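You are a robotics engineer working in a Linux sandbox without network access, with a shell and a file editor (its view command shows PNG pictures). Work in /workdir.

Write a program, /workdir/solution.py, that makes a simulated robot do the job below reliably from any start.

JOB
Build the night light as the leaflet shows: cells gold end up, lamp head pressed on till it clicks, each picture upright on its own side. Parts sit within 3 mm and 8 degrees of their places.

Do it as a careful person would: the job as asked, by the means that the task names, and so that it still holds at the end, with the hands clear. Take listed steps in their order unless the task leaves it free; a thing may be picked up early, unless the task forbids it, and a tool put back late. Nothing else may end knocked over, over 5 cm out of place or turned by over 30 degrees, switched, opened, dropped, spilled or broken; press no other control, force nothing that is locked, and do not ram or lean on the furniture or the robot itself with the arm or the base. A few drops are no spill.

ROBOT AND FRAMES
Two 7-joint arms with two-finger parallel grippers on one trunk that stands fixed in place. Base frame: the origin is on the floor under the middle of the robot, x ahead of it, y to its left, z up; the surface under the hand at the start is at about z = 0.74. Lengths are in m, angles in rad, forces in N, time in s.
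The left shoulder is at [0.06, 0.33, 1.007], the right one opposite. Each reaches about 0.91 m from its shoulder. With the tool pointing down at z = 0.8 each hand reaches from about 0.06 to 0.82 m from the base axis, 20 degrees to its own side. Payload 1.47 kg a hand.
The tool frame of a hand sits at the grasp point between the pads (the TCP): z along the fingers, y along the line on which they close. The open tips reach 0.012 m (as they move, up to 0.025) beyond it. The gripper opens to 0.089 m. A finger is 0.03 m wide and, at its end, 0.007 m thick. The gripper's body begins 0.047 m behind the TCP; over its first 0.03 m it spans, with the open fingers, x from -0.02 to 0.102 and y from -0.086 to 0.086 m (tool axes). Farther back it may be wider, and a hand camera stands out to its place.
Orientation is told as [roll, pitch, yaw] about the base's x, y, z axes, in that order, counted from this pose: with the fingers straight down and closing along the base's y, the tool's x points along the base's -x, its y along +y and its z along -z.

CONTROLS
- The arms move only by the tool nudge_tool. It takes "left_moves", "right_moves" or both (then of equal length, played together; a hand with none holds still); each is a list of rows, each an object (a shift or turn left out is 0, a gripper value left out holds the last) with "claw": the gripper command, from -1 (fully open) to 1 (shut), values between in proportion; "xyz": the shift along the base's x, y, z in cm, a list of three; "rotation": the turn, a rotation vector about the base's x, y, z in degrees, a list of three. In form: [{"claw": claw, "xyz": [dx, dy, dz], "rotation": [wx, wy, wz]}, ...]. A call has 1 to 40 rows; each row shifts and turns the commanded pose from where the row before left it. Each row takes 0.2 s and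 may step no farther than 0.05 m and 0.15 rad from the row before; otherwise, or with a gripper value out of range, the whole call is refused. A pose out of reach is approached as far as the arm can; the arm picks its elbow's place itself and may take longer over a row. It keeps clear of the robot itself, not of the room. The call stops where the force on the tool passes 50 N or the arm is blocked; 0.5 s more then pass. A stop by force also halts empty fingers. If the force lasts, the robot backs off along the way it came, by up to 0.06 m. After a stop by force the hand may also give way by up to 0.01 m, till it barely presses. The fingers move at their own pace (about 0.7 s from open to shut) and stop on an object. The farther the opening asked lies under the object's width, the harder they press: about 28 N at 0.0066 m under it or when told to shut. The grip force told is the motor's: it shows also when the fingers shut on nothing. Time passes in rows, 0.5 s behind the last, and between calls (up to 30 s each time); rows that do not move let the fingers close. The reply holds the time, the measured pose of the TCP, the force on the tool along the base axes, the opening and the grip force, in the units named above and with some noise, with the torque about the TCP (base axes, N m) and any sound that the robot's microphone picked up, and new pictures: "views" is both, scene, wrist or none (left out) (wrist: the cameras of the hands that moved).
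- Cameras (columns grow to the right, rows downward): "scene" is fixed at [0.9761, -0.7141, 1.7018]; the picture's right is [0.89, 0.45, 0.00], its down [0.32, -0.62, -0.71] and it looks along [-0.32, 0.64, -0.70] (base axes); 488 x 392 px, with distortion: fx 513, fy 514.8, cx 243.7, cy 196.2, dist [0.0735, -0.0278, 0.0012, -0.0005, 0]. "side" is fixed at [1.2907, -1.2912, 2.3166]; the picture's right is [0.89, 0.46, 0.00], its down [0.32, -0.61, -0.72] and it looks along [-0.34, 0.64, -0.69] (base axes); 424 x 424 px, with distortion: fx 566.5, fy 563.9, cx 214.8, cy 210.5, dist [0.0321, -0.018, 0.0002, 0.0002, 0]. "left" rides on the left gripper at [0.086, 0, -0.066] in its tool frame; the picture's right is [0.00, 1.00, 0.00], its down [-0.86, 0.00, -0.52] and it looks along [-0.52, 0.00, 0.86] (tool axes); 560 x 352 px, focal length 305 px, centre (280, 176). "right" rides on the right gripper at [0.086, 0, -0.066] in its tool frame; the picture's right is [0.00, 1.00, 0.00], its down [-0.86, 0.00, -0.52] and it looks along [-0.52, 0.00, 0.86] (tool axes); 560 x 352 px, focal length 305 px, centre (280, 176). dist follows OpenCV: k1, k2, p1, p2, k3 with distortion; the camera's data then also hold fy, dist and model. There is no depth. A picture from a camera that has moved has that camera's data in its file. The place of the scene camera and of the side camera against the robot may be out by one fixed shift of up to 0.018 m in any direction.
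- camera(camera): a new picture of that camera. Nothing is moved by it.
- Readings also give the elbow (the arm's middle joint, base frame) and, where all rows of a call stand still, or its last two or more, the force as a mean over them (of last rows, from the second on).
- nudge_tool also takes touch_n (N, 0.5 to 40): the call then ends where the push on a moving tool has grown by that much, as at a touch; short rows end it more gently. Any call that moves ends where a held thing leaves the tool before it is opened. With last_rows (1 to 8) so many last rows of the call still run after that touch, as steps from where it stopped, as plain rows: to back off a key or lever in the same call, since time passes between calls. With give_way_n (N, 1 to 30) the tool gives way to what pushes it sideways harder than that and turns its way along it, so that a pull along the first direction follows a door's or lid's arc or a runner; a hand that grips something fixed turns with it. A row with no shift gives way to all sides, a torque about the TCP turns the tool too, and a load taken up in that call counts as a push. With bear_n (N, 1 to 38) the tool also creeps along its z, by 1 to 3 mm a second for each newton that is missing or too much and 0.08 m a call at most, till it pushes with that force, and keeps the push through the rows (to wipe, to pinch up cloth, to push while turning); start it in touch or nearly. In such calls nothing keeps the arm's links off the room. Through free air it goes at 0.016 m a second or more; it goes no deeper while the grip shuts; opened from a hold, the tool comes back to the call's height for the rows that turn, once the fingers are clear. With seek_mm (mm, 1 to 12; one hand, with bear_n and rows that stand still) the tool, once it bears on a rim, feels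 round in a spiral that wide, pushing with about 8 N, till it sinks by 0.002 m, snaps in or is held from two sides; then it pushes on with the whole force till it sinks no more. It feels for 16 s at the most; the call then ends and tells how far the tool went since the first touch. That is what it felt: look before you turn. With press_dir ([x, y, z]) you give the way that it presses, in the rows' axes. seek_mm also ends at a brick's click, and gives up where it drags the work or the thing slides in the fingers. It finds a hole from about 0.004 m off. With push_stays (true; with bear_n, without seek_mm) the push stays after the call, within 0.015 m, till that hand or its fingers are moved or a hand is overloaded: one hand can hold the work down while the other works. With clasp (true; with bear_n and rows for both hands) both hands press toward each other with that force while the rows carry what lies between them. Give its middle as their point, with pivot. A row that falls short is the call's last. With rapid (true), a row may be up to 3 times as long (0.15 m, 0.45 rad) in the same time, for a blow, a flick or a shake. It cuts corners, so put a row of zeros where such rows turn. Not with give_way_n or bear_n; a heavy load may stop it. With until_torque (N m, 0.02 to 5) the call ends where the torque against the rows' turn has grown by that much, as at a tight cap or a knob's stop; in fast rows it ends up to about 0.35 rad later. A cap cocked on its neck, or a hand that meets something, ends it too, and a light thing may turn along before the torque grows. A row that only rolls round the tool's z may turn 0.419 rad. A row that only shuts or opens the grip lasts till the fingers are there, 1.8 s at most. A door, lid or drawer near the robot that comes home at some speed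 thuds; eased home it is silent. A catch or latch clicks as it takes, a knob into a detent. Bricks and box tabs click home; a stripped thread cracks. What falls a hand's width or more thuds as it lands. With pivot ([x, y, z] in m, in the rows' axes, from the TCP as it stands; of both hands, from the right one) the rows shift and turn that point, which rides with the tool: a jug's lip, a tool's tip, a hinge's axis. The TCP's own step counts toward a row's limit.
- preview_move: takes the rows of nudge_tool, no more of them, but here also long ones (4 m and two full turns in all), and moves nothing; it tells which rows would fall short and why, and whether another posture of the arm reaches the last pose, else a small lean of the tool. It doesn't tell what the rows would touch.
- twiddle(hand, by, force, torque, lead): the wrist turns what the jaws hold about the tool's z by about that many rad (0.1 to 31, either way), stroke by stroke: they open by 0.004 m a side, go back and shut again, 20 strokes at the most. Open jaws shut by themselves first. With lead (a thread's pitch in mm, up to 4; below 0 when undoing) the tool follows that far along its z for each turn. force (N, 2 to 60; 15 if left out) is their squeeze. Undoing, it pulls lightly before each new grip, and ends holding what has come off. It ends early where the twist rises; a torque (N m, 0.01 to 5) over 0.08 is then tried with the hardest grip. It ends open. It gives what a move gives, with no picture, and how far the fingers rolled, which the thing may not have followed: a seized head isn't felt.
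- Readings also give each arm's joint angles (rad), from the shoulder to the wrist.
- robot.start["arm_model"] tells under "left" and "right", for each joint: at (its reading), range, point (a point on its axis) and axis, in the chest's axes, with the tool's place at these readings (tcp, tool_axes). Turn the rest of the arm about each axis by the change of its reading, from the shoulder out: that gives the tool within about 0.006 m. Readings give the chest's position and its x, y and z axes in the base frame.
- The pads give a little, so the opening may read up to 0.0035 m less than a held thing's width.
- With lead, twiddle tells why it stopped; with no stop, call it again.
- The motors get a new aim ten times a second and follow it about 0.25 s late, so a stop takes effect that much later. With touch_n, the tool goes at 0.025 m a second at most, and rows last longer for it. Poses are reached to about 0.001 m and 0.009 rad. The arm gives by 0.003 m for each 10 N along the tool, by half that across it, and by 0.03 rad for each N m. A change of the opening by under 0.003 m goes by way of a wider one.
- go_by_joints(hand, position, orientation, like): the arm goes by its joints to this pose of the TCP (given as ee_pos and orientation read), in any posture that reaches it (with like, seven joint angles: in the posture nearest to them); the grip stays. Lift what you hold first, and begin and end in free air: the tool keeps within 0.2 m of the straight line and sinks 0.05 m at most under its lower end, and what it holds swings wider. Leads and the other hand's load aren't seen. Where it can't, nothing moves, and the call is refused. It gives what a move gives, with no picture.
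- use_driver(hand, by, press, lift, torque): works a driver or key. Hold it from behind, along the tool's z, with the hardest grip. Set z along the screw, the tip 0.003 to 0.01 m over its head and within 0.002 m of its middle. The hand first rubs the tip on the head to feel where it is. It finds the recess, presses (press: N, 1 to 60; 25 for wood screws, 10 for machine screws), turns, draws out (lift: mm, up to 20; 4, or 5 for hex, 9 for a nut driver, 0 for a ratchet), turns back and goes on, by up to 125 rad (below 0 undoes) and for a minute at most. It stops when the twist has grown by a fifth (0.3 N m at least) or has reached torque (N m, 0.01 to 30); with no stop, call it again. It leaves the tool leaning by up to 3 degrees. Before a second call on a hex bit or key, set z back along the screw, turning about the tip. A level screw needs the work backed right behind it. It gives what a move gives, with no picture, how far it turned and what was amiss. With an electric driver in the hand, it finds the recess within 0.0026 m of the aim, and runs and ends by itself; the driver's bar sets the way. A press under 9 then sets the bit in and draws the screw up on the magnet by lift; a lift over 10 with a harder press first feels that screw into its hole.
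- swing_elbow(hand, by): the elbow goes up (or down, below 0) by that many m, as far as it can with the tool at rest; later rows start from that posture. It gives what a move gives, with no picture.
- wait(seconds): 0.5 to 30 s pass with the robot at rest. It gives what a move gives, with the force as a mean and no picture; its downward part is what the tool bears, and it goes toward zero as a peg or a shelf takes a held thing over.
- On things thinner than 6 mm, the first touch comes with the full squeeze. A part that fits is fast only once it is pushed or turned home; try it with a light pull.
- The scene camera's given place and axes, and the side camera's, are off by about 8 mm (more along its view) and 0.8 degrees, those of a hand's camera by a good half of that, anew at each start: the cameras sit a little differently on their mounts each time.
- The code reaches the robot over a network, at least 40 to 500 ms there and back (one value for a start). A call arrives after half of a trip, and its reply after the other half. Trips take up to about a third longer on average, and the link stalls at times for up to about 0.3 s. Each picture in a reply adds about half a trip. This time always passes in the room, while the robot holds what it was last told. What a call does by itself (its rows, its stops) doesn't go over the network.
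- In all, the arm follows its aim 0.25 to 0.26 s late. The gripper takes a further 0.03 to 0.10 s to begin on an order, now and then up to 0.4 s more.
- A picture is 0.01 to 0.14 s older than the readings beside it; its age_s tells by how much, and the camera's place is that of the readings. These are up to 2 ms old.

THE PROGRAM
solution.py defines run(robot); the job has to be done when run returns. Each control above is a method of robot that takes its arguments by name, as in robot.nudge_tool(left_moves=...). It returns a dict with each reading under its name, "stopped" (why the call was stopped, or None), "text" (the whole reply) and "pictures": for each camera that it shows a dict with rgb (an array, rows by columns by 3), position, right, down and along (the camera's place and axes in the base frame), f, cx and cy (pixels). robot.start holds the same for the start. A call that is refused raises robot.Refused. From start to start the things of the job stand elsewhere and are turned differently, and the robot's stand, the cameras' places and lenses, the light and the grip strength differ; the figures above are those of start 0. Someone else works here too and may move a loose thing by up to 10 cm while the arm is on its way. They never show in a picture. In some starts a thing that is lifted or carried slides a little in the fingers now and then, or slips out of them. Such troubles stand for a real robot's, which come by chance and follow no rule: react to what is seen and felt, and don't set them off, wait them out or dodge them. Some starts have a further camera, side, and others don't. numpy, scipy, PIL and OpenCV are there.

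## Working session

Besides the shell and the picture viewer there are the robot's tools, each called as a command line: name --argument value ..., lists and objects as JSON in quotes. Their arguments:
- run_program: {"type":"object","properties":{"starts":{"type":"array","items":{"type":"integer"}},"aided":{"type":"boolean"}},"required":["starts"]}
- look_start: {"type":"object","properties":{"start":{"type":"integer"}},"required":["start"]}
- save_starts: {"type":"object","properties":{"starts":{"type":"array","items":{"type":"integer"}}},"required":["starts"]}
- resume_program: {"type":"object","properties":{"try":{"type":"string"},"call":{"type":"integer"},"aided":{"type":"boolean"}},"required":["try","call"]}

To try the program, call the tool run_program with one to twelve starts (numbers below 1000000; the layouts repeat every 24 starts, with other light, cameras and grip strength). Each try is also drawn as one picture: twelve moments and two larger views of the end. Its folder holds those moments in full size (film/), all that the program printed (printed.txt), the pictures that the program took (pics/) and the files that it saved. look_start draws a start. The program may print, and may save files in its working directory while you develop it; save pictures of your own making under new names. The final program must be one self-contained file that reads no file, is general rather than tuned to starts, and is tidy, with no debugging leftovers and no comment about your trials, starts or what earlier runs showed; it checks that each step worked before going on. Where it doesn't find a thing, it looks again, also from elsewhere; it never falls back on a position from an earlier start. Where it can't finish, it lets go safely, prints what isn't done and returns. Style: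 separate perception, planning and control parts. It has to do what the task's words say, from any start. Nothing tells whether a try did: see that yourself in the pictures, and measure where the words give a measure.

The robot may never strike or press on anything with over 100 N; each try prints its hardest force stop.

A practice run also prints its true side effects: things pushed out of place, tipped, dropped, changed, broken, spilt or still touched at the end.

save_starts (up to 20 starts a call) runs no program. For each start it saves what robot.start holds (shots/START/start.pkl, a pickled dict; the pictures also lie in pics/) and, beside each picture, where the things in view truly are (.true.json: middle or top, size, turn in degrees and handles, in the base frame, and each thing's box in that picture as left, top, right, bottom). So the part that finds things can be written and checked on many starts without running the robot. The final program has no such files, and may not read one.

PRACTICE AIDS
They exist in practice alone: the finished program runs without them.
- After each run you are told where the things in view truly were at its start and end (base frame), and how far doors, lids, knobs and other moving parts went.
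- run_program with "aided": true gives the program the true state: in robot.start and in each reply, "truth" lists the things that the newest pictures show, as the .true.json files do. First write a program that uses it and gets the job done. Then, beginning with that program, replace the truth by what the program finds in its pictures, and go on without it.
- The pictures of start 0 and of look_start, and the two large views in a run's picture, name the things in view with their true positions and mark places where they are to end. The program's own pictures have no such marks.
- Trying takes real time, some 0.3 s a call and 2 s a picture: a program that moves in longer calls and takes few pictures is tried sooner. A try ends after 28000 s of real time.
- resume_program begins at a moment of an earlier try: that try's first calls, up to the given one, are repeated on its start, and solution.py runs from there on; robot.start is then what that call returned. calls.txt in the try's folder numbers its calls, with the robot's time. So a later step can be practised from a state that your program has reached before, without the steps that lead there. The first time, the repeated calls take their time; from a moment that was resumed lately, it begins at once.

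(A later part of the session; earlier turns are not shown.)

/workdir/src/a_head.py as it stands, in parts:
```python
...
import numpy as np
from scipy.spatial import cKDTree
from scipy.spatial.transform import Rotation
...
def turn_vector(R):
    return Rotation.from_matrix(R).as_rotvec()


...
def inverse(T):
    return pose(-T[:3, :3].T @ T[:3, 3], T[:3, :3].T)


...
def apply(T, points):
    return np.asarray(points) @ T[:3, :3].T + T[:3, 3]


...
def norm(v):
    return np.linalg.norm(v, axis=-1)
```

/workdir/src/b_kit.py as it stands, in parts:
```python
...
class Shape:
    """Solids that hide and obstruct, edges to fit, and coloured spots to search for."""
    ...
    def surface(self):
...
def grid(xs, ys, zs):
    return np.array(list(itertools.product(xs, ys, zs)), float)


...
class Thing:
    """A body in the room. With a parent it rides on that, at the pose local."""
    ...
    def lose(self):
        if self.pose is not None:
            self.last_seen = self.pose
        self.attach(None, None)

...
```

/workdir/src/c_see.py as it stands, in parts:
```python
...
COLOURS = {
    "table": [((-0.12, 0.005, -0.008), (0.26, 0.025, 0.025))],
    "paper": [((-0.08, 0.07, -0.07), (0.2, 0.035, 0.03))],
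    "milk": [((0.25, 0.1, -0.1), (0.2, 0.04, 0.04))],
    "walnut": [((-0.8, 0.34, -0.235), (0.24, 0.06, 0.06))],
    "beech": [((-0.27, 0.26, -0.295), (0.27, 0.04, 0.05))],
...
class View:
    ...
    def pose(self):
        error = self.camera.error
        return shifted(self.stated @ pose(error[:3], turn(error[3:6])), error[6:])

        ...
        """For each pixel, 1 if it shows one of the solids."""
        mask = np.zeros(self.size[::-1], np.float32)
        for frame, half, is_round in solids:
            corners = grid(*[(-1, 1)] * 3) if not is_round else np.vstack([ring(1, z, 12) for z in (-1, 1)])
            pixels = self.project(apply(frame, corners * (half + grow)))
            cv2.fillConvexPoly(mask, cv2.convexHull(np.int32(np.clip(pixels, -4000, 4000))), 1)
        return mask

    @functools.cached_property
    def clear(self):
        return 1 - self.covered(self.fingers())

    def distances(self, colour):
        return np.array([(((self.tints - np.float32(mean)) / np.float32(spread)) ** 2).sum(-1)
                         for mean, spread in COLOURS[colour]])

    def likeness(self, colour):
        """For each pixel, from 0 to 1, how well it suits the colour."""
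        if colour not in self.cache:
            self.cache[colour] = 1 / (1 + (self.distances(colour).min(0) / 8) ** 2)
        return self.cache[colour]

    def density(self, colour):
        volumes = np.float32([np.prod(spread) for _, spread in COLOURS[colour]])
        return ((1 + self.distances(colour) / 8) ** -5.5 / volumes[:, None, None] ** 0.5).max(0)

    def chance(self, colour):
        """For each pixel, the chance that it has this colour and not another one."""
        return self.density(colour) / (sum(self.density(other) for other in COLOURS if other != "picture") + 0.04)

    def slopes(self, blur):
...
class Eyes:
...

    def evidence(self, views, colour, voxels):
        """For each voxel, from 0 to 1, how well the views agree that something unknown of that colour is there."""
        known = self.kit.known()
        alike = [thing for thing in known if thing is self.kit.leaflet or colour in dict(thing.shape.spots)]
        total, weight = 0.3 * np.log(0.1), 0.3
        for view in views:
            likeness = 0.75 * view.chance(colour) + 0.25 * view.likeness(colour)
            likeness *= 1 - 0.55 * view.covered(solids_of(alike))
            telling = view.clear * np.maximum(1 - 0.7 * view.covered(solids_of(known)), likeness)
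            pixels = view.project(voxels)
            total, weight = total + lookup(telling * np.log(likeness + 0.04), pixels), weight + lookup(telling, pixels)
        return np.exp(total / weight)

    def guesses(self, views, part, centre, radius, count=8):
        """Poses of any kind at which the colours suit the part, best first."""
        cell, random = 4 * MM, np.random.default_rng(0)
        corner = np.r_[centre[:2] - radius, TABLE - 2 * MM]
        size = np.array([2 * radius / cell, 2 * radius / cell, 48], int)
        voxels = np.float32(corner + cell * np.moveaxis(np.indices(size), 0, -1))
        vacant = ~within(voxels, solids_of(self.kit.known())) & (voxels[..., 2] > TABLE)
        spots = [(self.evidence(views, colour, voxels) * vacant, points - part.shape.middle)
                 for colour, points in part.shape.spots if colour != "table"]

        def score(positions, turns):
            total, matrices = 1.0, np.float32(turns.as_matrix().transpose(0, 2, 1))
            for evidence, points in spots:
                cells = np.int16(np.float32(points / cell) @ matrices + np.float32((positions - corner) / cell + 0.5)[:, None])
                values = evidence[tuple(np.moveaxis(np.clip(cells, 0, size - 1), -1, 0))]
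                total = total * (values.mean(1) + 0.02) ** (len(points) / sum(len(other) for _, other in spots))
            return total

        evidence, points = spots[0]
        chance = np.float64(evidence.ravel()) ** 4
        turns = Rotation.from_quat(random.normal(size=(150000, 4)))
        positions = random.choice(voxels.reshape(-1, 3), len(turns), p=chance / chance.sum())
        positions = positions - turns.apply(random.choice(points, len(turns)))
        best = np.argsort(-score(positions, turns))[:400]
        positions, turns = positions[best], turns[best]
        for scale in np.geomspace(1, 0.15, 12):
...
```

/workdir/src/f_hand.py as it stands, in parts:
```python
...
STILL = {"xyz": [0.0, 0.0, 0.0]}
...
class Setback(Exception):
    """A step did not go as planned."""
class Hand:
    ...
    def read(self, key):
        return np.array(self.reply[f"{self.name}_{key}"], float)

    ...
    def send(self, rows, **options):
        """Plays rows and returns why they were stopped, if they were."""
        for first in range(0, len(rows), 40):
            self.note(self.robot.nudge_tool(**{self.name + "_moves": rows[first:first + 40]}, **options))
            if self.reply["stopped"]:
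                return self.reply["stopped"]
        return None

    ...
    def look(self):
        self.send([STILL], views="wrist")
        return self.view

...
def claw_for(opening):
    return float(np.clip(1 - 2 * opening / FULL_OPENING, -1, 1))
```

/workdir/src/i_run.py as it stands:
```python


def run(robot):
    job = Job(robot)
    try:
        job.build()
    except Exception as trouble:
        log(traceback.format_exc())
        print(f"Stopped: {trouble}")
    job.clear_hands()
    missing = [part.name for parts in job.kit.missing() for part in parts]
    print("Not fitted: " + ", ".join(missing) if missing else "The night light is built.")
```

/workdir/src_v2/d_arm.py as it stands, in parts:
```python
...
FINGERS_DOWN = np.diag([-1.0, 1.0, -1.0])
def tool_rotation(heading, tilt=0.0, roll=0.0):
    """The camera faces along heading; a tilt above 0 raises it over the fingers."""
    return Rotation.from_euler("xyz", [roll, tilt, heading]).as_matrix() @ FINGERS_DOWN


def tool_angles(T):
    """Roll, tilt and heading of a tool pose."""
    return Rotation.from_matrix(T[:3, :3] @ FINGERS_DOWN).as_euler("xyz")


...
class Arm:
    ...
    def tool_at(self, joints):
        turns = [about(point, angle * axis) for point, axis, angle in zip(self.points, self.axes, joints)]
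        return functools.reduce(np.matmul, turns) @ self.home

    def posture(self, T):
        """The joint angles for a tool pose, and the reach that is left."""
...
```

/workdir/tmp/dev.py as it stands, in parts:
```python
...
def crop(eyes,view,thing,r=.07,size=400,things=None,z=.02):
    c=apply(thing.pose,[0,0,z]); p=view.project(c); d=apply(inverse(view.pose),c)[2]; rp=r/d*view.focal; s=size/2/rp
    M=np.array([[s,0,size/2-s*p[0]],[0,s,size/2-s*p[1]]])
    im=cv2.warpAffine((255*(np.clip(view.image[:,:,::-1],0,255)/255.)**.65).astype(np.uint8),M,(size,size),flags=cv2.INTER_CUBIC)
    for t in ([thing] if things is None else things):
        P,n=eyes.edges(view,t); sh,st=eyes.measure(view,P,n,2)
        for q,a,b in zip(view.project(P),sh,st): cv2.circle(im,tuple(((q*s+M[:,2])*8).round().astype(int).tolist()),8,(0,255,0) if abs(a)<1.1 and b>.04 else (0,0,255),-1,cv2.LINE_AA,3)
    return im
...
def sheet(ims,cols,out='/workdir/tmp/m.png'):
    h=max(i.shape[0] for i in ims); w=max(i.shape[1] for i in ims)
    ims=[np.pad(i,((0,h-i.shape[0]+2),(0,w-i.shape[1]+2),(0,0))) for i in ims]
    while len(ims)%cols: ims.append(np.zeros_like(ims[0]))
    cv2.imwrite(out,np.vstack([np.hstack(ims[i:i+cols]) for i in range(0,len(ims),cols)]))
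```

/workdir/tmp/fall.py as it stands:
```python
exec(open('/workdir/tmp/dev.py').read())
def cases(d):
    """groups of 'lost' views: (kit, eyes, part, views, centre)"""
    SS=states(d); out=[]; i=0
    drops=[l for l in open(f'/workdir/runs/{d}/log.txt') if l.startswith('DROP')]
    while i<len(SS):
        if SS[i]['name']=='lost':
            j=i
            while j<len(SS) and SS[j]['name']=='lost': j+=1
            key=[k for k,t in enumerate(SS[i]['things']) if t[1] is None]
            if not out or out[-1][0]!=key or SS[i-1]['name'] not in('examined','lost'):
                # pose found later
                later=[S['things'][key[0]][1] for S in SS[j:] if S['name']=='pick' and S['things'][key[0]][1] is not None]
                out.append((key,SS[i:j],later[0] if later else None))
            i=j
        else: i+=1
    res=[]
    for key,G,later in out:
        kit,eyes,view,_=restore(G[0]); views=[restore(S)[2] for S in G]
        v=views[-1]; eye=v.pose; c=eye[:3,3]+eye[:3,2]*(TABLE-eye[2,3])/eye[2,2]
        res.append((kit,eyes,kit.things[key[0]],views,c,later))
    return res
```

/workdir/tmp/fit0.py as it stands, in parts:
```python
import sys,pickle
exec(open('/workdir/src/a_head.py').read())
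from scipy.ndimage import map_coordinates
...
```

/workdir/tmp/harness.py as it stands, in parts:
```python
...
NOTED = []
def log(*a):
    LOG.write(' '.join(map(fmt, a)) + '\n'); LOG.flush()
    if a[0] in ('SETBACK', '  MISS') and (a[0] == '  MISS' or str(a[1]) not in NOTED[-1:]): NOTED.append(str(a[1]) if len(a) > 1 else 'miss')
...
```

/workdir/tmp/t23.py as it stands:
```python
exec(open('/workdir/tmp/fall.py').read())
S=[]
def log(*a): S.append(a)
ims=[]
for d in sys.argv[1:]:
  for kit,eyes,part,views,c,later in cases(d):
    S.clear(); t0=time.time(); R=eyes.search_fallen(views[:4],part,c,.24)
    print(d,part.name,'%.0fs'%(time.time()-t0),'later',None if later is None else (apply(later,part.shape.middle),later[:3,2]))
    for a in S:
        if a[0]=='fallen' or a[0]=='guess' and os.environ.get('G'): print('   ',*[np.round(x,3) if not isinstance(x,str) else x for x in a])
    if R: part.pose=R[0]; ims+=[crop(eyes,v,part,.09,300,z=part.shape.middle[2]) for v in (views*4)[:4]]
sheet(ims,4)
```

```bash
cd /workdir && python3 - <<'EOF'
p='/workdir/src/c_see.py'; s=open(p).read()
s=s.replace('''    def evidence(self, views, colour, voxels):
        """For each voxel, from 0 to 1, how well the views agree that something unknown of that colour is there."""
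''','''    def evidence(self, views, colour, cover, voxels):
        """For each voxel, from 0 to 1, how well the views agree that something unknown of that colour is there.

        cover: the colour of what may hide it.
        """
''')
s=s.replace('''            likeness = 0.75 * view.chance(colour) + 0.25 * view.likeness(colour)
''','''            likeness = np.maximum(0.75 * view.chance(colour) + 0.25 * view.likeness(colour), 0.5 * view.chance(cover))
''')
s=s.replace('''        spots = [(self.evidence(views, colour, voxels) * vacant, points - part.shape.middle)
                 for colour, points in part.shape.spots if colour != "table"]

        def score(positions, turns):
            total, matrices = 1.0, np.float32(turns.as_matrix().transpose(0, 2, 1))
            for evidence, points in spots:
                cells = np.int16(np.float32(points / cell) @ matrices + np.float32((positions - corner) / cell + 0.5)[:, None])
                values = evidence[tuple(np.moveaxis(np.clip(cells, 0, size - 1), -1, 0))]
                total = total * (values.mean(1) + 0.02) ** (len(points) / sum(len(other) for _, other in spots))
            return total
''','''        spots = [(self.evidence(views, colour, part.shape.spots[0][0], voxels) * vacant, points - part.shape.middle)
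                 for colour, points in part.shape.spots if colour != "table"]
        rests = np.float32(0.6 + 0.4 * np.exp(-(distance_transform_edt(vacant) / 5) ** 2))
        feet = (part.shape.surface - part.shape.middle)[np.argmax(grid(*[(-1, 1)] * 3) @ part.shape.surface.T, axis=1)]

        def score(positions, turns):
            matrices, origins = np.float32(turns.as_matrix().transpose(0, 2, 1)), np.float32((positions - corner) / cell + 0.5)

            def at(field, points):
                cells = np.int16(np.float32(points / cell) @ matrices + origins[:, None])
                return field[tuple(np.moveaxis(np.clip(cells, 0, size - 1), -1, 0))]

            total = at(rests, feet).max(1)
            for evidence, points in spots:
                total *= (at(evidence, points).mean(1) + 0.02) ** (len(points) / sum(len(other) for _, other in spots))
            return total
''')
s=s.replace('''    def density(self, colour):
        volumes = np.float32([np.prod(spread) for _, spread in COLOURS[colour]])
        return ((1 + self.distances(colour) / 8) ** -5.5 / volumes[:, None, None] ** 0.5).max(0)

    def chance(self, colour):
        """For each pixel, the chance that it has this colour and not another one."""
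        return self.density(colour) / (sum(self.density(other) for other in COLOURS if other != "picture") + 0.04)
''','''    @functools.cached_property
    def chances(self):
        """For each colour and pixel, the chance that it has this colour and not another one."""
        densities = {}
        for colour in set(COLOURS) - {"picture"}:
            volumes = np.float32([np.prod(spread) for _, spread in COLOURS[colour]])[:, None, None]
            densities[colour] = ((1 + self.distances(colour) / 8) ** -5.5 / np.sqrt(volumes)).max(0)
        total = sum(densities.values()) + 0.04
        return {colour: np.float16(density / total) for colour, density in densities.items()}
''')
s=s.replace("0.75 * view.chance(colour) + 0.25 * view.likeness(colour), 0.5 * view.chance(cover))","0.75 * view.chances[colour] + 0.25 * view.likeness(colour), 0.5 * view.chances[cover])")
open(p,'w').write(s)
p='/workdir/src/a_head.py'; s=open(p).read()
s=s.replace("from scipy.spatial import cKDTree","from scipy.ndimage import distance_transform_edt\nfrom scipy.spatial import cKDTree")
open(p,'w').write(s)
EOF
G=1 python3 tmp/t23.py 014_start116; G=1 python3 tmp/t23.py 014_start118 
```

```text
014_start116 cell 11s later None
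    guess [0.64  0.003 0.789] [-0.557  0.627  0.544] 0.61
    guess [ 0.633 -0.006  0.789] [-0.143  0.948  0.283] 0.602
    guess [0.641 0.003 0.786] [-0.77   0.206  0.603] 0.579
    guess [ 0.642 -0.001  0.792] [-0.678  0.732  0.061] 0.578
    guess [ 0.633 -0.006  0.796] [-0.172  0.969 -0.175] 0.567
    guess [0.629 0.013 0.781] [-0.077  0.114  0.99 ] 0.556
    guess [ 0.638 -0.001  0.805] [-0.674  0.59  -0.444] 0.513
    guess [0.509 0.183 0.879] [-0.752  0.444  0.486] 0.477
    fallen [ 0.637 -0.001  0.79 ] [-0.379  0.484  0.789] 0.632 0.656
    fallen [ 0.631 -0.006  0.799] [-0.196  0.978  0.069] 0.578 0.604
    fallen [0.645 0.004 0.792] [-0.699  0.25   0.669] 0.618 0.621
    fallen [ 0.637 -0.004  0.8  ] [-0.553  0.824 -0.126] 0.589 0.577
    fallen [ 0.63  -0.007  0.8  ] [-0.211  0.969 -0.129] 0.588 0.598
    fallen [0.627 0.011 0.785] [-0.003 -0.002  1.   ] 0.742 0.744
    fallen [ 0.641 -0.     0.801] [-0.746  0.6   -0.288] 0.596 0.601
    fallen [0.517 0.195 0.877] [-0.728  0.366  0.58 ] 0.244 0.244
014_start118 cell 7s later (array([0.55 , 0.132, 0.747]), array([ 0.422,  0.906, -0.   ]))
    guess [0.548 0.13  0.751] [ 0.359  0.907 -0.221] 0.88
    guess [0.549 0.129 0.747] [0.372 0.896 0.243] 0.879
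    guess [0.548 0.133 0.757] [ 0.377  0.672 -0.637] 0.808
    guess [0.549 0.14  0.765] [ 0.327  0.285 -0.901] 0.718
    guess [0.553 0.154 0.765] [ 0.19  -0.339 -0.921] 0.593
    fallen [0.55  0.132 0.748] [ 0.422  0.907 -0.023] 0.947 0.946
014_start118 post 21s later (array([0.518, 0.12 , 0.806]), array([-0., -0.,  1.]))
    guess [0.522 0.117 0.807] [-0.043  0.035  0.998] 0.553
    guess [0.523 0.118 0.787] [-0.044 -0.082  0.996] 0.409
    guess [0.498 0.137 0.81 ] [ 0.354 -0.296  0.887] 0.403
    guess [ 0.7   -0.056  0.843] [ 0.876 -0.047 -0.48 ] 0.382
    guess [ 0.695 -0.049  0.819] [ 0.73  -0.073 -0.68 ] 0.359
    guess [0.287 0.119 0.758] [0.937 0.345 0.055] 0.356
    guess [0.533 0.093 0.815] [-0.298  0.495  0.816] 0.356
    guess [0.473 0.152 0.768] [ 0.858 -0.471  0.202] 0.354
    fallen [0.519 0.12  0.806] [-0.001 -0.001  1.   ] 0.716 0.717
    fallen [0.514 0.119 0.8  ] [-0.029  0.005  1.   ] 0.0 0.0
    fallen [0.503 0.135 0.807] [ 0.359 -0.257  0.897] 0.401 0.401
    fallen [ 0.696 -0.057  0.85 ] [ 0.889 -0.116 -0.443] 0.0 0.0
    fallen [ 0.701 -0.042  0.824] [ 0.768 -0.069 -0.636] 0.554 0.579
    fallen [0.305 0.112 0.747] [ 0.952  0.304 -0.03 ] 0.0 0.0
    fallen [0.538 0.09  0.819] [-0.373  0.554  0.744] 0.349 0.349
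    fallen [0.478 0.139 0.756] [ 0.865 -0.499  0.05 ] 0.317 0.317
```

```bash
cd /workdir && for s in 117 118 119; do echo "-- $s"; grep -v "^      #" runs/014_start$s/log.txt | grep -E "^(DROP|SETBACK|examined|settled|==|cost|placed|gripped|  MISS|other.* 0\.[0-6])" | awk '/^DROP/{p=14} p>0{print; p--}' | cut -c1-150; done
```

```text
-- 117
DROP cell 0.1748 [0.556  0.0431 0.8383]
SETBACK the cell slipped out of the fingers
examined cell 0.8059 [0.5877 0.0271 0.7645] [0.0093 0.0019 1.    ]
settled None [0.5877 0.0271 0.7643] [0. 0. 1.]
cost 0.01614
== cell left [0. 0. 0.] 0.014 base [0.0086 0.     0.02  ] [0. 0. 1.]
gripped 0.0143 [ 0.34  0.66 53.06] [ 0.    0.   52.86]
placed 0.1348 0.863 1
cost 0.4832
== cell left [0. 0. 0.] 0.014 base [-0.0086  0.      0.02  ] [0. 0. 1.]
gripped 0.0146 [ 7.99 -0.36 53.22] [ 7.    0.   52.86]
placed 0.7988 0.7839 1
cost 0.08793
== lamp right [0. 0. 0.] 0.046 base [0.   0.   0.03] [0. 0. 1.]
DROP post 0.6338 [ 0.5612 -0.0134  0.9199]
SETBACK the post slipped out of the fingers
examined post 0.7538 [ 0.5621 -0.0127  0.8061] [0.0013 0.0002 1.    ]
settled None [ 0.5621 -0.0127  0.806 ] [0. 0. 1.]
cost 0.09195
== post left [  0.   0. 180.] 0.018 base [-0.047 -0.047  0.02 ] [0. 0. 1.]
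gripped 0.0182 [  0.03  -0.56 105.73] [  0.     0.   104.82]
placed 0.0419 0.8522 1
cost 1.691
== cloud panel right [-0. 27. 90.] 0.084 base [0.    0.047 0.02 ] [0. 0. 1.]
gripped 0.0841 [-45.41   0.54  97.4 ] [-46.31   0.    97.41]
placed 0.1998 1 1
cost 0.7981
== star panel right [ 0. 12. 90.] 0.084 base [-0.047  0.     0.02 ] [0. 0. 1.]
-- 118
DROP cell 0.3428 [0.5227 0.1146 0.843 ]
SETBACK the cell slipped out of the fingers
examined cell 0.8887 [0.5503 0.132  0.7473] [ 0.421   0.9071 -0.006 ]
settled None [0.5503 0.132  0.747 ] [ 0.421   0.9071 -0.    ]
cost 7.031
== cell left [-0. 90.  0.] 0.014 None [ 0.6025 -0.1029  0.747 ] [-0.9224 -0.3863  0.    ]
gripped 0.014 [-10.65  -0.35  18.78] [-10.     0.    18.86]
examined cell 0.867 [ 0.5805 -0.1123  0.747 ] [-0.9216 -0.3877 -0.0195]
settled None [ 0.5805 -0.1123  0.747 ] [-0.9217 -0.3878 -0.    ]
cost 1.489
== cell left [ 0. 55.  0.] 0.014 None [ 0.5201 -0.1423  0.74  ] [0. 0. 1.]
gripped 0.014 [-20.27  -0.06  42.22] [-20.71   0.    42.89]
examined cell 0.7418 [ 0.5201 -0.1421  0.7646] [ 0.0077 -0.0007  1.    ]
settled None [ 0.5201 -0.1421  0.7643] [ 0. -0.  1.]
DROP post 0.6731 [0.5189 0.1197 0.9148]
SETBACK the post slipped out of the fingers
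examined post 0.7224 [0.5187 0.1198 0.8059] [-0.0003 -0.      1.    ]
settled None [0.5187 0.1198 0.806 ] [-0. -0.  1.]
cost 0.05874
== post left [  0.   0. 180.] 0.018 base [-0.047 -0.047  0.02 ] [0. 0. 1.]
gripped 0.0177 [  0.     0.52 105.12] [  0.     0.   104.82]
placed 0.998 0.9427 1
cost 1.143
== cloud panel right [ 0. 22. 90.] 0.084 base [0.    0.047 0.02 ] [0. 0. 1.]
gripped 0.0841 [-38.52  -0.33 101.95] [-38.21   0.   101.1 ]
  MISS
placed 0.3018 1 1
cost 0.7728
-- 119
DROP cell 0.6546 [0.6646 0.0489 0.873 ]
SETBACK the cell slipped out of the fingers
examined cell 0.8777 [0.602  0.106  0.7471] [ 0.5782  0.8159 -0.0003]
settled None [0.602 0.106 0.747] [ 0.5782  0.8159 -0.    ]
cost 7.325
== cell left [ 0. 65.  0.] 0.014 None [0.5036 0.0223 0.747 ] [0.1926 0.9813 0.    ]
gripped 0.0145 [ 2.06 -0.15 24.01] [ 1.93  0.   24.57]
examined cell 0.8624 [0.5066 0.0466 0.7475] [ 0.1889  0.9819 -0.0117]
settled None [0.5066 0.0466 0.747 ] [ 0.1889  0.982  -0.    ]
cost 1.622
== cell right [ 0. 65.  0.] 0.014 None [0.5082 0.0461 0.74  ] [0. 0. 1.]
gripped 0.0144 [-25.3    0.08  36.94] [-25.26   0.    37.25]
examined cell 0.779 [0.5093 0.0451 0.7641] [-0.0081  0.0069  0.9999]
settled None [0.5093 0.0451 0.7643] [-0.  0.  1.]
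DROP post 0.6727 [0.7061 0.0766 0.9134]
SETBACK the post slipped out of the fingers
examined post 0.7611 [0.7047 0.0788 0.8061] [ 0.0006 -0.002   1.    ]
settled None [0.7047 0.0788 0.806 ] [ 0. -0.  1.]
cost 0.1669
== post left [ 0. 12.  0.] 0.018 base [-0.047  0.047  0.02 ] [0. 0. 1.]
gripped 0.0179 [-19.71   0.67 103.11] [-19.75   0.   102.74]
  MISS
placed 0.9777 0.9573 1
cost 0.1473
== post left [  0.  12. 180.] 0.018 base [ 0.047 -0.047  0.02 ] [0. 0. 1.]
gripped 0.0179 [-19.63   0.12 102.36] [-19.75   0.   102.74]
placed 0.8004 0.9042 1
cost 0.01968
```

```bash
cd /workdir && cat > tmp/stress.py <<'EOF'

# ---- deliberate drops, to practise the recovery ----
import zlib
_swing = Hand.swing
PLAN = {}
COUNT = dict(cell=2, lamp=1, post=4, panel=4, frame=1, roof=1)
def _drop_swing(hand, target):
    if not PLAN:
        seed = zlib.crc32(np.array(hand.robot.start['pictures']['scene']['position']).round(3).tobytes())
        PLAN['rng'] = rng = np.random.default_rng(seed + SALT)
        PLAN['todo'] = {k: int(rng.integers(COUNT[k])) for k in KINDS[rng.integers(len(KINDS))]}
        log('drop plan', PLAN['todo'])
    part, rng = hand.held, PLAN['rng']
    if part and part.kind in PLAN['todo'] and not getattr(part, 'was_carried', False):
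        part.was_carried = True
        PLAN['todo'][part.kind] -= 1
        if PLAN['todo'][part.kind] < 0:
            del PLAN['todo'][part.kind]
            q0 = hand.read('joint angles'); q1 = hand.arm.posture(target)[0]; qa = hand.arm.posture(hand.tool)[0]
            P = [hand.arm.tool_at(qa + s * (q1 - qa)) for s in np.linspace(0, 1, 200)]
            way = np.cumsum([0] + [max(norm((B - A)[:3, 3]) / 0.025, norm(turn_vector(B[:3, :3] @ A[:3, :3].T)) / 0.12) for A, B in zip(P, P[1:])])
            P = [P[min(i, 199)] for i in np.searchsorted(way, np.arange(0, way[-1] + 1))]
            rows = [{"xyz": ((B - A)[:3, 3] * 100).tolist(), "rotation": np.degrees(turn_vector(B[:3, :3] @ A[:3, :3].T)).tolist()} for A, B in zip(P, P[1:])]
            k = int(rng.integers(max(len(rows) - 1, 1))); grip, hand.grip_gap = hand.grip_gap, 0
            rows[k]['claw'] = claw_for(grip + 0.012)
            where = P[k] @ inverse(hand.tool) @ P[0] @ part.local if 0 else P[k] @ part.local
            hand.send(rows[:k + 4]); hand.send([STILL] * 5)
            log('DROP', part.name, k, len(rows), apply(where, part.shape.middle)); NOTED.append('DROP ' + part.kind)
            part.lose(); hand.send([{'claw': 1.0}]); hand.look()
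            truth_log_all(hand.robot)
            raise Setback(f'the {part.name} slipped out of the fingers')
    _swing(hand, target)
Hand.swing = _drop_swing
def truth_log_all(robot):
    for t in robot.last.get('truth') or []: log('   truth', t['name'], np.array(t['centre']), t.get('yaw'), t.get('tilt'))
SALT = 0
KINDS = (('lamp', 'panel'), ('post', 'panel'), ('post', 'frame'), ('panel', 'roof'), ('lamp', 'roof', 'frame'))
EOF
sed -i 's/^def run(robot):\n    job/XX/' src/i_run.py
python3 - <<'EOF'
p='/workdir/src/d_arm.py'; s=open(p).read()
s=s.replace('''    return Rotation.from_matrix(T[:3, :3] @ FINGERS_DOWN).as_euler("xyz")
''','''    R = T[:3, :3] @ FINGERS_DOWN
    tilt, heading = np.arctan2(-R[2, 0], norm(R[:2, 0])), np.arctan2(R[1, 0], R[0, 0])
    rest = tool_rotation(heading, tilt).T @ T[:3, :3]
    return np.array([np.arctan2(rest[1, 2], rest[1, 1]), tilt, heading])
''')
open(p,'w').write(s)
EOF
python3 - <<'EOF'
exec(open('/workdir/tmp/dev.py').read())
rng=np.random.default_rng(0); e=0
for i in range(2000):
    a=rng.uniform(-3,3,3); a[1]=[a[1],np.pi/2,-np.pi/2][i%3]
    T=pose(rotation=tool_rotation(a[2],a[1],a[0])); r,t,h=tool_angles(T); e=max(e,np.abs(tool_rotation(h,t,r)-T[:3,:3]).max())
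print(e)
EOF
./build.sh tmp/harness.py tmp/stress.py
```

```text
9.992007221626409e-16
2158 solution.py
```

run_program --starts '[120,121,122,123,124,125,126,127]'

```text
start 120: the program ran to its end; ended at 837 s after 367 calls; force stops 0; side effects: none; picture: runs/015_start120/film.png
truly, at the start (base frame, m): night light base middle [0.587, 0.014, 0.759], turned -21.0 degrees; battery cell middle [0.443, 0.188, 0.77], turned -42.0 degrees; battery cell middle [0.488, 0.148, 0.77], turned -42.0 degrees; grooved post middle [0.48, 0.229, 0.812], turned -42.0 degrees; grooved post middle [0.524, 0.189, 0.812], turned -42.0 degrees; grooved post middle [0.516, 0.27, 0.812], turned -132.0 degrees; grooved post middle [0.561, 0.23, 0.812], turned 48.0 degrees; cat panel middle [0.766, -0.031, 0.8], turned -50.0 degrees; moon panel middle [0.704, -0.082, 0.8], turned -50.0 degrees; cloud panel middle [0.796, -0.005, 0.8], turned -50.0 degrees; star panel middle [0.735, -0.056, 0.8], turned -50.0 degrees; top frame middle [0.363, 0.071, 0.745], turned -65.0 degrees; lantern roof middle [0.633, -0.223, 0.764], turned -111.0 degrees; lamp head middle [0.499, -0.129, 0.771], turned 116.0 degrees; post holder middle [0.502, 0.208, 0.749], turned -42.0 degrees; panel holder middle [0.75, -0.045, 0.755], turned -50.0 degrees
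truly, at the end (base frame, m): night light base middle [0.586, 0.014, 0.759], turned -21.0 degrees; battery cell middle [0.579, 0.02, 0.784], turned 84.0 degrees; battery cell middle [0.595, 0.014, 0.784], turned 99.0 degrees; grooved post middle [0.56, 0.078, 0.813], turned -111.0 degrees; grooved post middle [0.524, -0.013, 0.813], turned -21.0 degrees; grooved post middle [0.648, 0.044, 0.813], turned 158.0 degrees; grooved post middle [0.611, -0.048, 0.814], turned 69.0 degrees; cat panel middle [0.567, -0.031, 0.814], turned -22.0 degrees; moon panel middle [0.593, -0.019, 0.801], turned -101.0 degrees; cloud panel middle [0.603, 0.061, 0.814], turned -22.0 degrees; star panel middle [0.543, 0.035, 0.814], turned -112.0 degrees; top frame middle [0.363, 0.071, 0.745], turned -65.0 degrees; lantern roof middle [0.633, -0.223, 0.764], turned -111.0 degrees; lamp head middle [0.587, 0.017, 0.802], turned 85.0 degrees
Stopped: no grasp reaches both the post and its place
Not fitted: post, post, moon panel, cat panel, top frame, roof
DROP lamp; the lamp slipped out of the fingers; miss; miss; miss; DROP panel; the moon panel slipped out of the fingers; no grasp reaches both the post and its place

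start 121: the program ran to its end; ended at 1648 s after 637 calls; force stops 0; side effects: none; picture: runs/015_start121/film.png
truly, at the start (base frame, m): night light base middle [0.518, 0.052, 0.759], turned -42.0 degrees; battery cell middle [0.422, 0.204, 0.77], turned -38.0 degrees; battery cell middle [0.47, 0.167, 0.77], turned -38.0 degrees; grooved post middle [0.456, 0.247, 0.812], turned -38.0 degrees; grooved post middle [0.504, 0.21, 0.812], turned -38.0 degrees; grooved post middle [0.49, 0.291, 0.812], turned -128.0 degrees; grooved post middle [0.537, 0.254, 0.812], turned 52.0 degrees; cat panel middle [0.69, -0.023, 0.8], turned -24.0 degrees; moon panel middle [0.657, -0.096, 0.8], turned -24.0 degrees; cloud panel middle [0.706, 0.013, 0.8], turned -24.0 degrees; star panel middle [0.673, -0.059, 0.8], turned -24.0 degrees; top frame middle [0.314, 0.127, 0.745], turned -41.0 degrees; lantern roof middle [0.603, -0.202, 0.764], turned -101.0 degrees; lamp head middle [0.385, -0.029, 0.771], turned -163.0 degrees; panel holder middle [0.682, -0.042, 0.755], turned -24.0 degrees; post holder middle [0.48, 0.228, 0.749], turned -38.0 degrees
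truly, at the end (base frame, m): night light base middle [0.518, 0.051, 0.759], turned -42.0 degrees; battery cell middle [0.513, 0.06, 0.784], turned -163.0 degrees; battery cell middle [0.526, 0.048, 0.784], turned 33.0 degrees; grooved post middle [0.516, 0.12, 0.813], turned -132.0 degrees; grooved post middle [0.453, 0.05, 0.813], turned -43.0 degrees; grooved post middle [0.586, 0.057, 0.813], turned 137.0 degrees; grooved post middle [0.516, -0.012, 0.815], turned 48.0 degrees; cat panel middle [0.585, -0.032, 0.768], turned 19.0 degrees; moon panel middle [0.657, -0.097, 0.8], turned -24.0 degrees; cloud panel middle [0.551, 0.088, 0.814], turned -42.0 degrees; star panel middle [0.484, 0.085, 0.814], turned 48.0 degrees; top frame middle [0.314, 0.127, 0.745], turned -41.0 degrees; lantern roof middle [0.603, -0.202, 0.764], turned -101.0 degrees; lamp head middle [0.52, 0.054, 0.802], turned -145.0 degrees; post holder middle [0.48, 0.228, 0.749], turned -38.0 degrees
Stopped: the post does not sit in its place
Not fitted: post, moon panel, cat panel, top frame, roof
miss; miss; DROP panel; the cat panel slipped out of the fingers; miss; miss; miss; miss; miss; miss; miss; miss; miss; the post does not go into its place; miss; miss; miss; the post does not sit in its place; miss; the post does not sit in its place

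start 122: the program ran to its end; ended at 400 s after 192 calls; force stops 0; side effects: none; picture: runs/015_start122/film.png
truly, at the start (base frame, m): night light base middle [0.549, 0.004, 0.759], turned -50.0 degrees; battery cell middle [0.42, 0.184, 0.77], turned -40.0 degrees; battery cell middle [0.466, 0.146, 0.77], turned -40.0 degrees; grooved post middle [0.455, 0.226, 0.812], turned -40.0 degrees; grooved post middle [0.501, 0.188, 0.812], turned -40.0 degrees; grooved post middle [0.49, 0.269, 0.812], turned -130.0 degrees; grooved post middle [0.536, 0.23, 0.812], turned 50.0 degrees; cat panel middle [0.734, -0.026, 0.8], turned -37.0 degrees; moon panel middle [0.686, -0.091, 0.8], turned -37.0 degrees; cloud panel middle [0.758, 0.006, 0.8], turned -37.0 degrees; star panel middle [0.71, -0.059, 0.8], turned -37.0 degrees; top frame middle [0.362, 0.091, 0.745], turned -47.0 degrees; lantern roof middle [0.644, -0.214, 0.764], turned 62.0 degrees; lamp head middle [0.405, -0.037, 0.771], turned -78.0 degrees; post holder middle [0.478, 0.206, 0.749], turned -40.0 degrees
truly, at the end (base frame, m): night light base middle [0.55, 0.004, 0.759], turned -50.0 degrees; battery cell middle [0.546, 0.013, 0.784], turned 40.0 degrees; battery cell middle [0.557, 0.0, 0.784], turned 25.0 degrees; grooved post middle [0.557, 0.072, 0.813], turned -140.0 degrees; grooved post middle [0.565, 0.1, 0.749], turned -157.0 degrees; grooved post middle [0.618, 0.0, 0.813], turned 130.0 degrees; grooved post middle [0.545, -0.06, 0.813], turned 40.0 degrees; cat panel middle [0.734, -0.026, 0.8], turned -37.0 degrees; moon panel middle [0.686, -0.091, 0.8], turned -37.0 degrees; cloud panel middle [0.758, 0.006, 0.8], turned -37.0 degrees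; star panel middle [0.71, -0.059, 0.8], turned -37.0 degrees; top frame middle [0.362, 0.091, 0.745], turned -47.0 degrees; lantern roof middle [0.644, -0.214, 0.764], turned 62.0 degrees; lamp head middle [0.551, 0.006, 0.802], turned -68.0 degrees; post holder middle [0.478, 0.206, 0.749], turned -40.0 degrees
Stopped: no grasp reaches both the post and its place
Not fitted: post, star panel, cloud panel, moon panel, cat panel, top frame, roof
miss; DROP post; the post slipped out of the fingers; no grasp reaches both the post and its place

start 123: the program ran to its end; ended at 2392 s after 623 calls; force stops 0; side effects: none; picture: runs/015_start123/film.png
truly, at the start (base frame, m): night light base middle [0.591, 0.03, 0.759], turned -51.0 degrees; battery cell middle [0.437, 0.138, 0.77], turned -35.0 degrees; battery cell middle [0.486, 0.103, 0.77], turned -35.0 degrees; grooved post middle [0.469, 0.183, 0.812], turned -35.0 degrees; grooved post middle [0.518, 0.148, 0.812], turned -35.0 degrees; grooved post middle [0.501, 0.228, 0.812], turned -125.0 degrees; grooved post middle [0.55, 0.193, 0.812], turned 55.0 degrees; cat panel middle [0.758, -0.023, 0.8], turned -53.0 degrees; moon panel middle [0.694, -0.071, 0.8], turned -53.0 degrees; cloud panel middle [0.79, 0.001, 0.8], turned -53.0 degrees; star panel middle [0.726, -0.047, 0.8], turned -53.0 degrees; top frame middle [0.344, 0.058, 0.745], turned -30.0 degrees; lantern roof middle [0.758, -0.207, 0.764], turned -54.0 degrees; lamp head middle [0.491, -0.11, 0.771], turned 37.0 degrees; post holder middle [0.494, 0.164, 0.749], turned -35.0 degrees; panel holder middle [0.742, -0.036, 0.755], turned -53.0 degrees
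truly, at the end (base frame, m): night light base middle [0.592, 0.028, 0.759], turned -52.0 degrees; battery cell middle [0.589, 0.037, 0.784], turned -172.0 degrees; battery cell middle [0.6, 0.024, 0.784], turned 23.0 degrees; grooved post middle [0.529, 0.038, 0.813], turned -52.0 degrees; grooved post middle [0.586, -0.036, 0.813], turned 38.0 degrees; grooved post middle [0.602, 0.096, 0.813], turned -142.0 degrees; grooved post middle [0.659, 0.015, 0.815], turned 128.0 degrees; cat panel middle [0.758, -0.023, 0.8], turned -53.0 degrees; moon panel middle [0.694, -0.071, 0.8], turned -53.0 degrees; cloud panel middle [0.693, 0.08, 0.753], turned -13.0 degrees; star panel middle [0.726, -0.048, 0.8], turned -53.0 degrees; top frame middle [0.344, 0.058, 0.745], turned -30.0 degrees; lantern roof middle [0.758, -0.207, 0.764], turned -54.0 degrees; lamp head middle [0.594, 0.03, 0.802], turned 41.0 degrees
Stopped: the post was not found
Not fitted: post, star panel, cloud panel, moon panel, cat panel, top frame, roof
miss; DROP panel; the cloud panel slipped out of the fingers; the post does not sit in its place; the post was not found; the post does not sit in its place; the post was not found

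start 124: the program ran to its end; ended at 433 s after 215 calls; force stops 0; side effects: none; picture: runs/015_start124/film.png
truly, at the start (base frame, m): night light base middle [0.518, 0.052, 0.759], turned -60.0 degrees; battery cell middle [0.396, 0.188, 0.77], turned -46.0 degrees; battery cell middle [0.437, 0.145, 0.77], turned -46.0 degrees; grooved post middle [0.435, 0.226, 0.812], turned -46.0 degrees; grooved post middle [0.477, 0.183, 0.812], turned -46.0 degrees; grooved post middle [0.475, 0.264, 0.812], turned -136.0 degrees; grooved post middle [0.517, 0.221, 0.812], turned 44.0 degrees; cat panel middle [0.697, -0.011, 0.8], turned -32.0 degrees; moon panel middle [0.654, -0.079, 0.8], turned -32.0 degrees; cloud panel middle [0.718, 0.023, 0.8], turned -32.0 degrees; star panel middle [0.676, -0.045, 0.8], turned -32.0 degrees; top frame middle [0.317, 0.078, 0.745], turned -38.0 degrees; lantern roof middle [0.571, -0.209, 0.764], turned -141.0 degrees; lamp head middle [0.454, -0.074, 0.771], turned -43.0 degrees; post holder middle [0.456, 0.203, 0.749], turned -46.0 degrees; night light leaflet middle [0.73, 0.247, 0.873], turned -45.0 degrees
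truly, at the end (base frame, m): night light base middle [0.518, 0.053, 0.759], turned -60.0 degrees; battery cell middle [0.515, 0.063, 0.784], turned 45.0 degrees; battery cell middle [0.524, 0.048, 0.784], turned 15.0 degrees; grooved post middle [0.537, 0.12, 0.813], turned -150.0 degrees; grooved post middle [0.455, 0.073, 0.813], turned -60.0 degrees; grooved post middle [0.58, 0.036, 0.814], turned 120.0 degrees; grooved post middle [0.502, -0.008, 0.813], turned 30.0 degrees; cat panel middle [0.697, -0.011, 0.8], turned -32.0 degrees; moon panel middle [0.654, -0.079, 0.8], turned -32.0 degrees; cloud panel middle [0.591, 0.048, 0.794], turned -60.0 degrees; star panel middle [0.675, -0.045, 0.8], turned -32.0 degrees; top frame middle [0.317, 0.078, 0.745], turned -38.0 degrees; lantern roof middle [0.571, -0.209, 0.764], turned -141.0 degrees; lamp head middle [0.52, 0.055, 0.802], turned -29.0 degrees; post holder middle [0.456, 0.204, 0.749], turned -46.0 degrees
Stopped: matmul: Input operand 0 does not have enough dimensions (has 0, gufunc core with signature (n?,k),(k,m?)->(n?,m?) requires 1)
Not fitted: post, star panel, cloud panel, moon panel, cat panel, top frame, roof
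DROP panel; the cloud panel slipped out of the fingers

start 125: the program ran to its end; ended at 718 s after 288 calls; force stops 0; side effects: none; picture: runs/015_start125/film.png
truly, at the start (base frame, m): night light base middle [0.555, 0.063, 0.759], turned -62.0 degrees; battery cell middle [0.422, 0.199, 0.77], turned -43.0 degrees; battery cell middle [0.467, 0.158, 0.77], turned -43.0 degrees; grooved post middle [0.46, 0.239, 0.812], turned -43.0 degrees; grooved post middle [0.504, 0.198, 0.812], turned -43.0 degrees; grooved post middle [0.497, 0.279, 0.812], turned -133.0 degrees; grooved post middle [0.541, 0.239, 0.812], turned 47.0 degrees; cat panel middle [0.733, 0.012, 0.8], turned -46.0 degrees; moon panel middle [0.675, -0.044, 0.8], turned -46.0 degrees; cloud panel middle [0.762, 0.04, 0.8], turned -46.0 degrees; star panel middle [0.704, -0.016, 0.8], turned -46.0 degrees; top frame middle [0.331, 0.097, 0.745], turned -27.0 degrees; lantern roof middle [0.645, -0.163, 0.764], turned -153.0 degrees; lamp head middle [0.409, -0.062, 0.771], turned -22.0 degrees; post holder middle [0.482, 0.217, 0.749], turned -43.0 degrees; panel holder middle [0.718, -0.003, 0.755], turned -46.0 degrees
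truly, at the end (base frame, m): night light base middle [0.555, 0.063, 0.759], turned -62.0 degrees; battery cell middle [0.554, 0.073, 0.784], turned 88.0 degrees; battery cell middle [0.562, 0.058, 0.784], turned 23.0 degrees; grooved post middle [0.576, 0.129, 0.813], turned -152.0 degrees; grooved post middle [0.494, 0.085, 0.813], turned -62.0 degrees; grooved post middle [0.621, 0.047, 0.813], turned 115.0 degrees; grooved post middle [0.539, 0.001, 0.813], turned 28.0 degrees; cat panel middle [0.733, 0.012, 0.8], turned -46.0 degrees; moon panel middle [0.675, -0.043, 0.8], turned -46.0 degrees; cloud panel middle [0.598, 0.089, 0.814], turned -61.0 degrees; star panel middle [0.608, 0.02, 0.792], turned 53.0 degrees; top frame middle [0.331, 0.097, 0.745], turned -27.0 degrees; lantern roof middle [0.645, -0.163, 0.764], turned -153.0 degrees; lamp head middle [0.558, 0.066, 0.802], turned -6.0 degrees; post holder middle [0.482, 0.217, 0.749], turned -43.0 degrees
Stopped: no grasp reaches both the star panel and its place
Not fitted: star panel, moon panel, cat panel, top frame, roof
DROP lamp; the lamp slipped out of the fingers; miss; DROP panel; the star panel slipped out of the fingers; no grasp reaches both the star panel and its place

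start 126: the program ran to its end; ended at 959 s after 439 calls; force stops 0; side effects: none; picture: runs/015_start126/film.png
truly, at the start (base frame, m): night light base middle [0.567, 0.047, 0.759], turned -39.0 degrees; battery cell middle [0.428, 0.188, 0.77], turned -47.0 degrees; battery cell middle [0.469, 0.144, 0.77], turned -47.0 degrees; grooved post middle [0.468, 0.226, 0.812], turned -47.0 degrees; grooved post middle [0.509, 0.182, 0.812], turned -47.0 degrees; grooved post middle [0.509, 0.263, 0.812], turned -137.0 degrees; grooved post middle [0.549, 0.219, 0.812], turned 43.0 degrees; cat panel middle [0.769, -0.033, 0.8], turned -52.0 degrees; moon panel middle [0.705, -0.082, 0.8], turned -52.0 degrees; cloud panel middle [0.8, -0.008, 0.8], turned -52.0 degrees; star panel middle [0.737, -0.057, 0.8], turned -52.0 degrees; top frame middle [0.371, 0.051, 0.745], turned -45.0 degrees; lantern roof middle [0.603, -0.195, 0.764], turned 135.0 degrees; lamp head middle [0.452, -0.115, 0.771], turned -25.0 degrees; post holder middle [0.489, 0.203, 0.749], turned -47.0 degrees; night light leaflet middle [0.755, 0.268, 0.873], turned -39.0 degrees
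truly, at the end (base frame, m): night light base middle [0.567, 0.047, 0.759], turned -39.0 degrees; battery cell middle [0.562, 0.055, 0.784], turned 51.0 degrees; battery cell middle [0.575, 0.045, 0.784], turned 80.0 degrees; grooved post middle [0.562, 0.116, 0.813], turned -129.0 degrees; grooved post middle [0.503, 0.043, 0.813], turned -41.0 degrees; grooved post middle [0.635, 0.056, 0.813], turned 140.0 degrees; grooved post middle [0.575, -0.016, 0.813], turned 51.0 degrees; cat panel middle [0.539, 0.013, 0.814], turned -39.0 degrees; moon panel middle [0.605, 0.021, 0.814], turned 51.0 degrees; cloud panel middle [0.598, 0.087, 0.814], turned -40.0 degrees; star panel middle [0.533, 0.08, 0.814], turned 52.0 degrees; top frame middle [0.567, 0.05, 0.875], turned 141.0 degrees; lantern roof middle [0.569, 0.049, 0.896], turned 141.0 degrees; lamp head middle [0.569, 0.05, 0.802], turned -74.0 degrees; post holder middle [0.489, 0.203, 0.749], turned -47.0 degrees
The night light is built.
miss; DROP lamp; the lamp slipped out of the fingers; miss; miss; miss; miss; DROP frame; the top frame slipped out of the fingers; DROP roof; the roof slipped out of the fingers; the right arm fell short: stopped (right hand): the held thing left the tool; the commanded pose is now the measured one

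start 127: the program ran to its end; ended at 789 s after 371 calls; force stops 0; side effects: none; picture: runs/015_start127/film.png
truly, at the start (base frame, m): night light base middle [0.538, -0.01, 0.759], turned -73.0 degrees; battery cell middle [0.588, 0.226, 0.77], turned -101.0 degrees; battery cell middle [0.576, 0.168, 0.77], turned -101.0 degrees; grooved post middle [0.642, 0.215, 0.812], turned -101.0 degrees; grooved post middle [0.63, 0.157, 0.812], turned -101.0 degrees; grooved post middle [0.695, 0.204, 0.812], turned 169.0 degrees; grooved post middle [0.684, 0.146, 0.812], turned -11.0 degrees; cat panel middle [0.639, -0.162, 0.8], turned -88.0 degrees; moon panel middle [0.559, -0.165, 0.8], turned -88.0 degrees; cloud panel middle [0.679, -0.161, 0.8], turned -88.0 degrees; star panel middle [0.599, -0.164, 0.8], turned -88.0 degrees; top frame middle [0.449, 0.192, 0.745], turned -83.0 degrees; lantern roof middle [0.452, -0.192, 0.764], turned -104.0 degrees; lamp head middle [0.399, -0.064, 0.771], turned 124.0 degrees; panel holder middle [0.618, -0.164, 0.755], turned -88.0 degrees; post holder middle [0.635, 0.185, 0.749], turned -101.0 degrees
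truly, at the end (base frame, m): night light base middle [0.538, -0.01, 0.759], turned -73.0 degrees; battery cell middle [0.538, 0.0, 0.784], turned 116.0 degrees; battery cell middle [0.544, -0.017, 0.784], turned 51.0 degrees; grooved post middle [0.483, 0.023, 0.813], turned -73.0 degrees; grooved post middle [0.573, 0.05, 0.813], turned -164.0 degrees; grooved post middle [0.6, -0.04, 0.813], turned 107.0 degrees; grooved post middle [0.51, -0.067, 0.813], turned 17.0 degrees; cat panel middle [0.497, -0.022, 0.814], turned -73.0 degrees; moon panel middle [0.556, -0.053, 0.814], turned -164.0 degrees; cloud panel middle [0.587, 0.004, 0.814], turned -73.0 degrees; star panel middle [0.529, 0.036, 0.814], turned -163.0 degrees; top frame middle [0.543, 0.065, 0.8], turned 179.0 degrees; lantern roof middle [0.452, -0.192, 0.764], turned -104.0 degrees; lamp head middle [0.541, -0.008, 0.802], turned 137.0 degrees
Stopped: no grasp reaches both the top frame and its place
Not fitted: top frame, roof
miss; miss; DROP post; the post slipped out of the fingers; DROP frame; the top frame slipped out of the fingers; no grasp reaches both the top frame and its place
```

```bash
cd /workdir && cat > tmp/t24.py <<'EOF'
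exec(open('/workdir/tmp/fall.py').read())
ims=[]
for a in sys.argv[1:]:
    d,k,*c=a.split(':'); kit,eyes,part,views,cc,later=cases(d)[int(k)]
    t=Thing('x',Shape(),pose([float(x) for x in c]))
    for v in (views*4)[:4]:
        im=crop(eyes,v,t,.12,330,things=[],z=0); cv2.putText(im,d[-3:]+' '+part.name,(3,15),0,.5,(255,255,255),1); ims.append(im)
sheet(ims,4)
EOF
python3 tmp/t24.py 015_start120:1:.593:-.019:.8 015_start121:0:.585:-.032:.77 015_start122:0:.565:.1:.75 015_start123:0:.693:.08:.75
```

```text
(no output)
```

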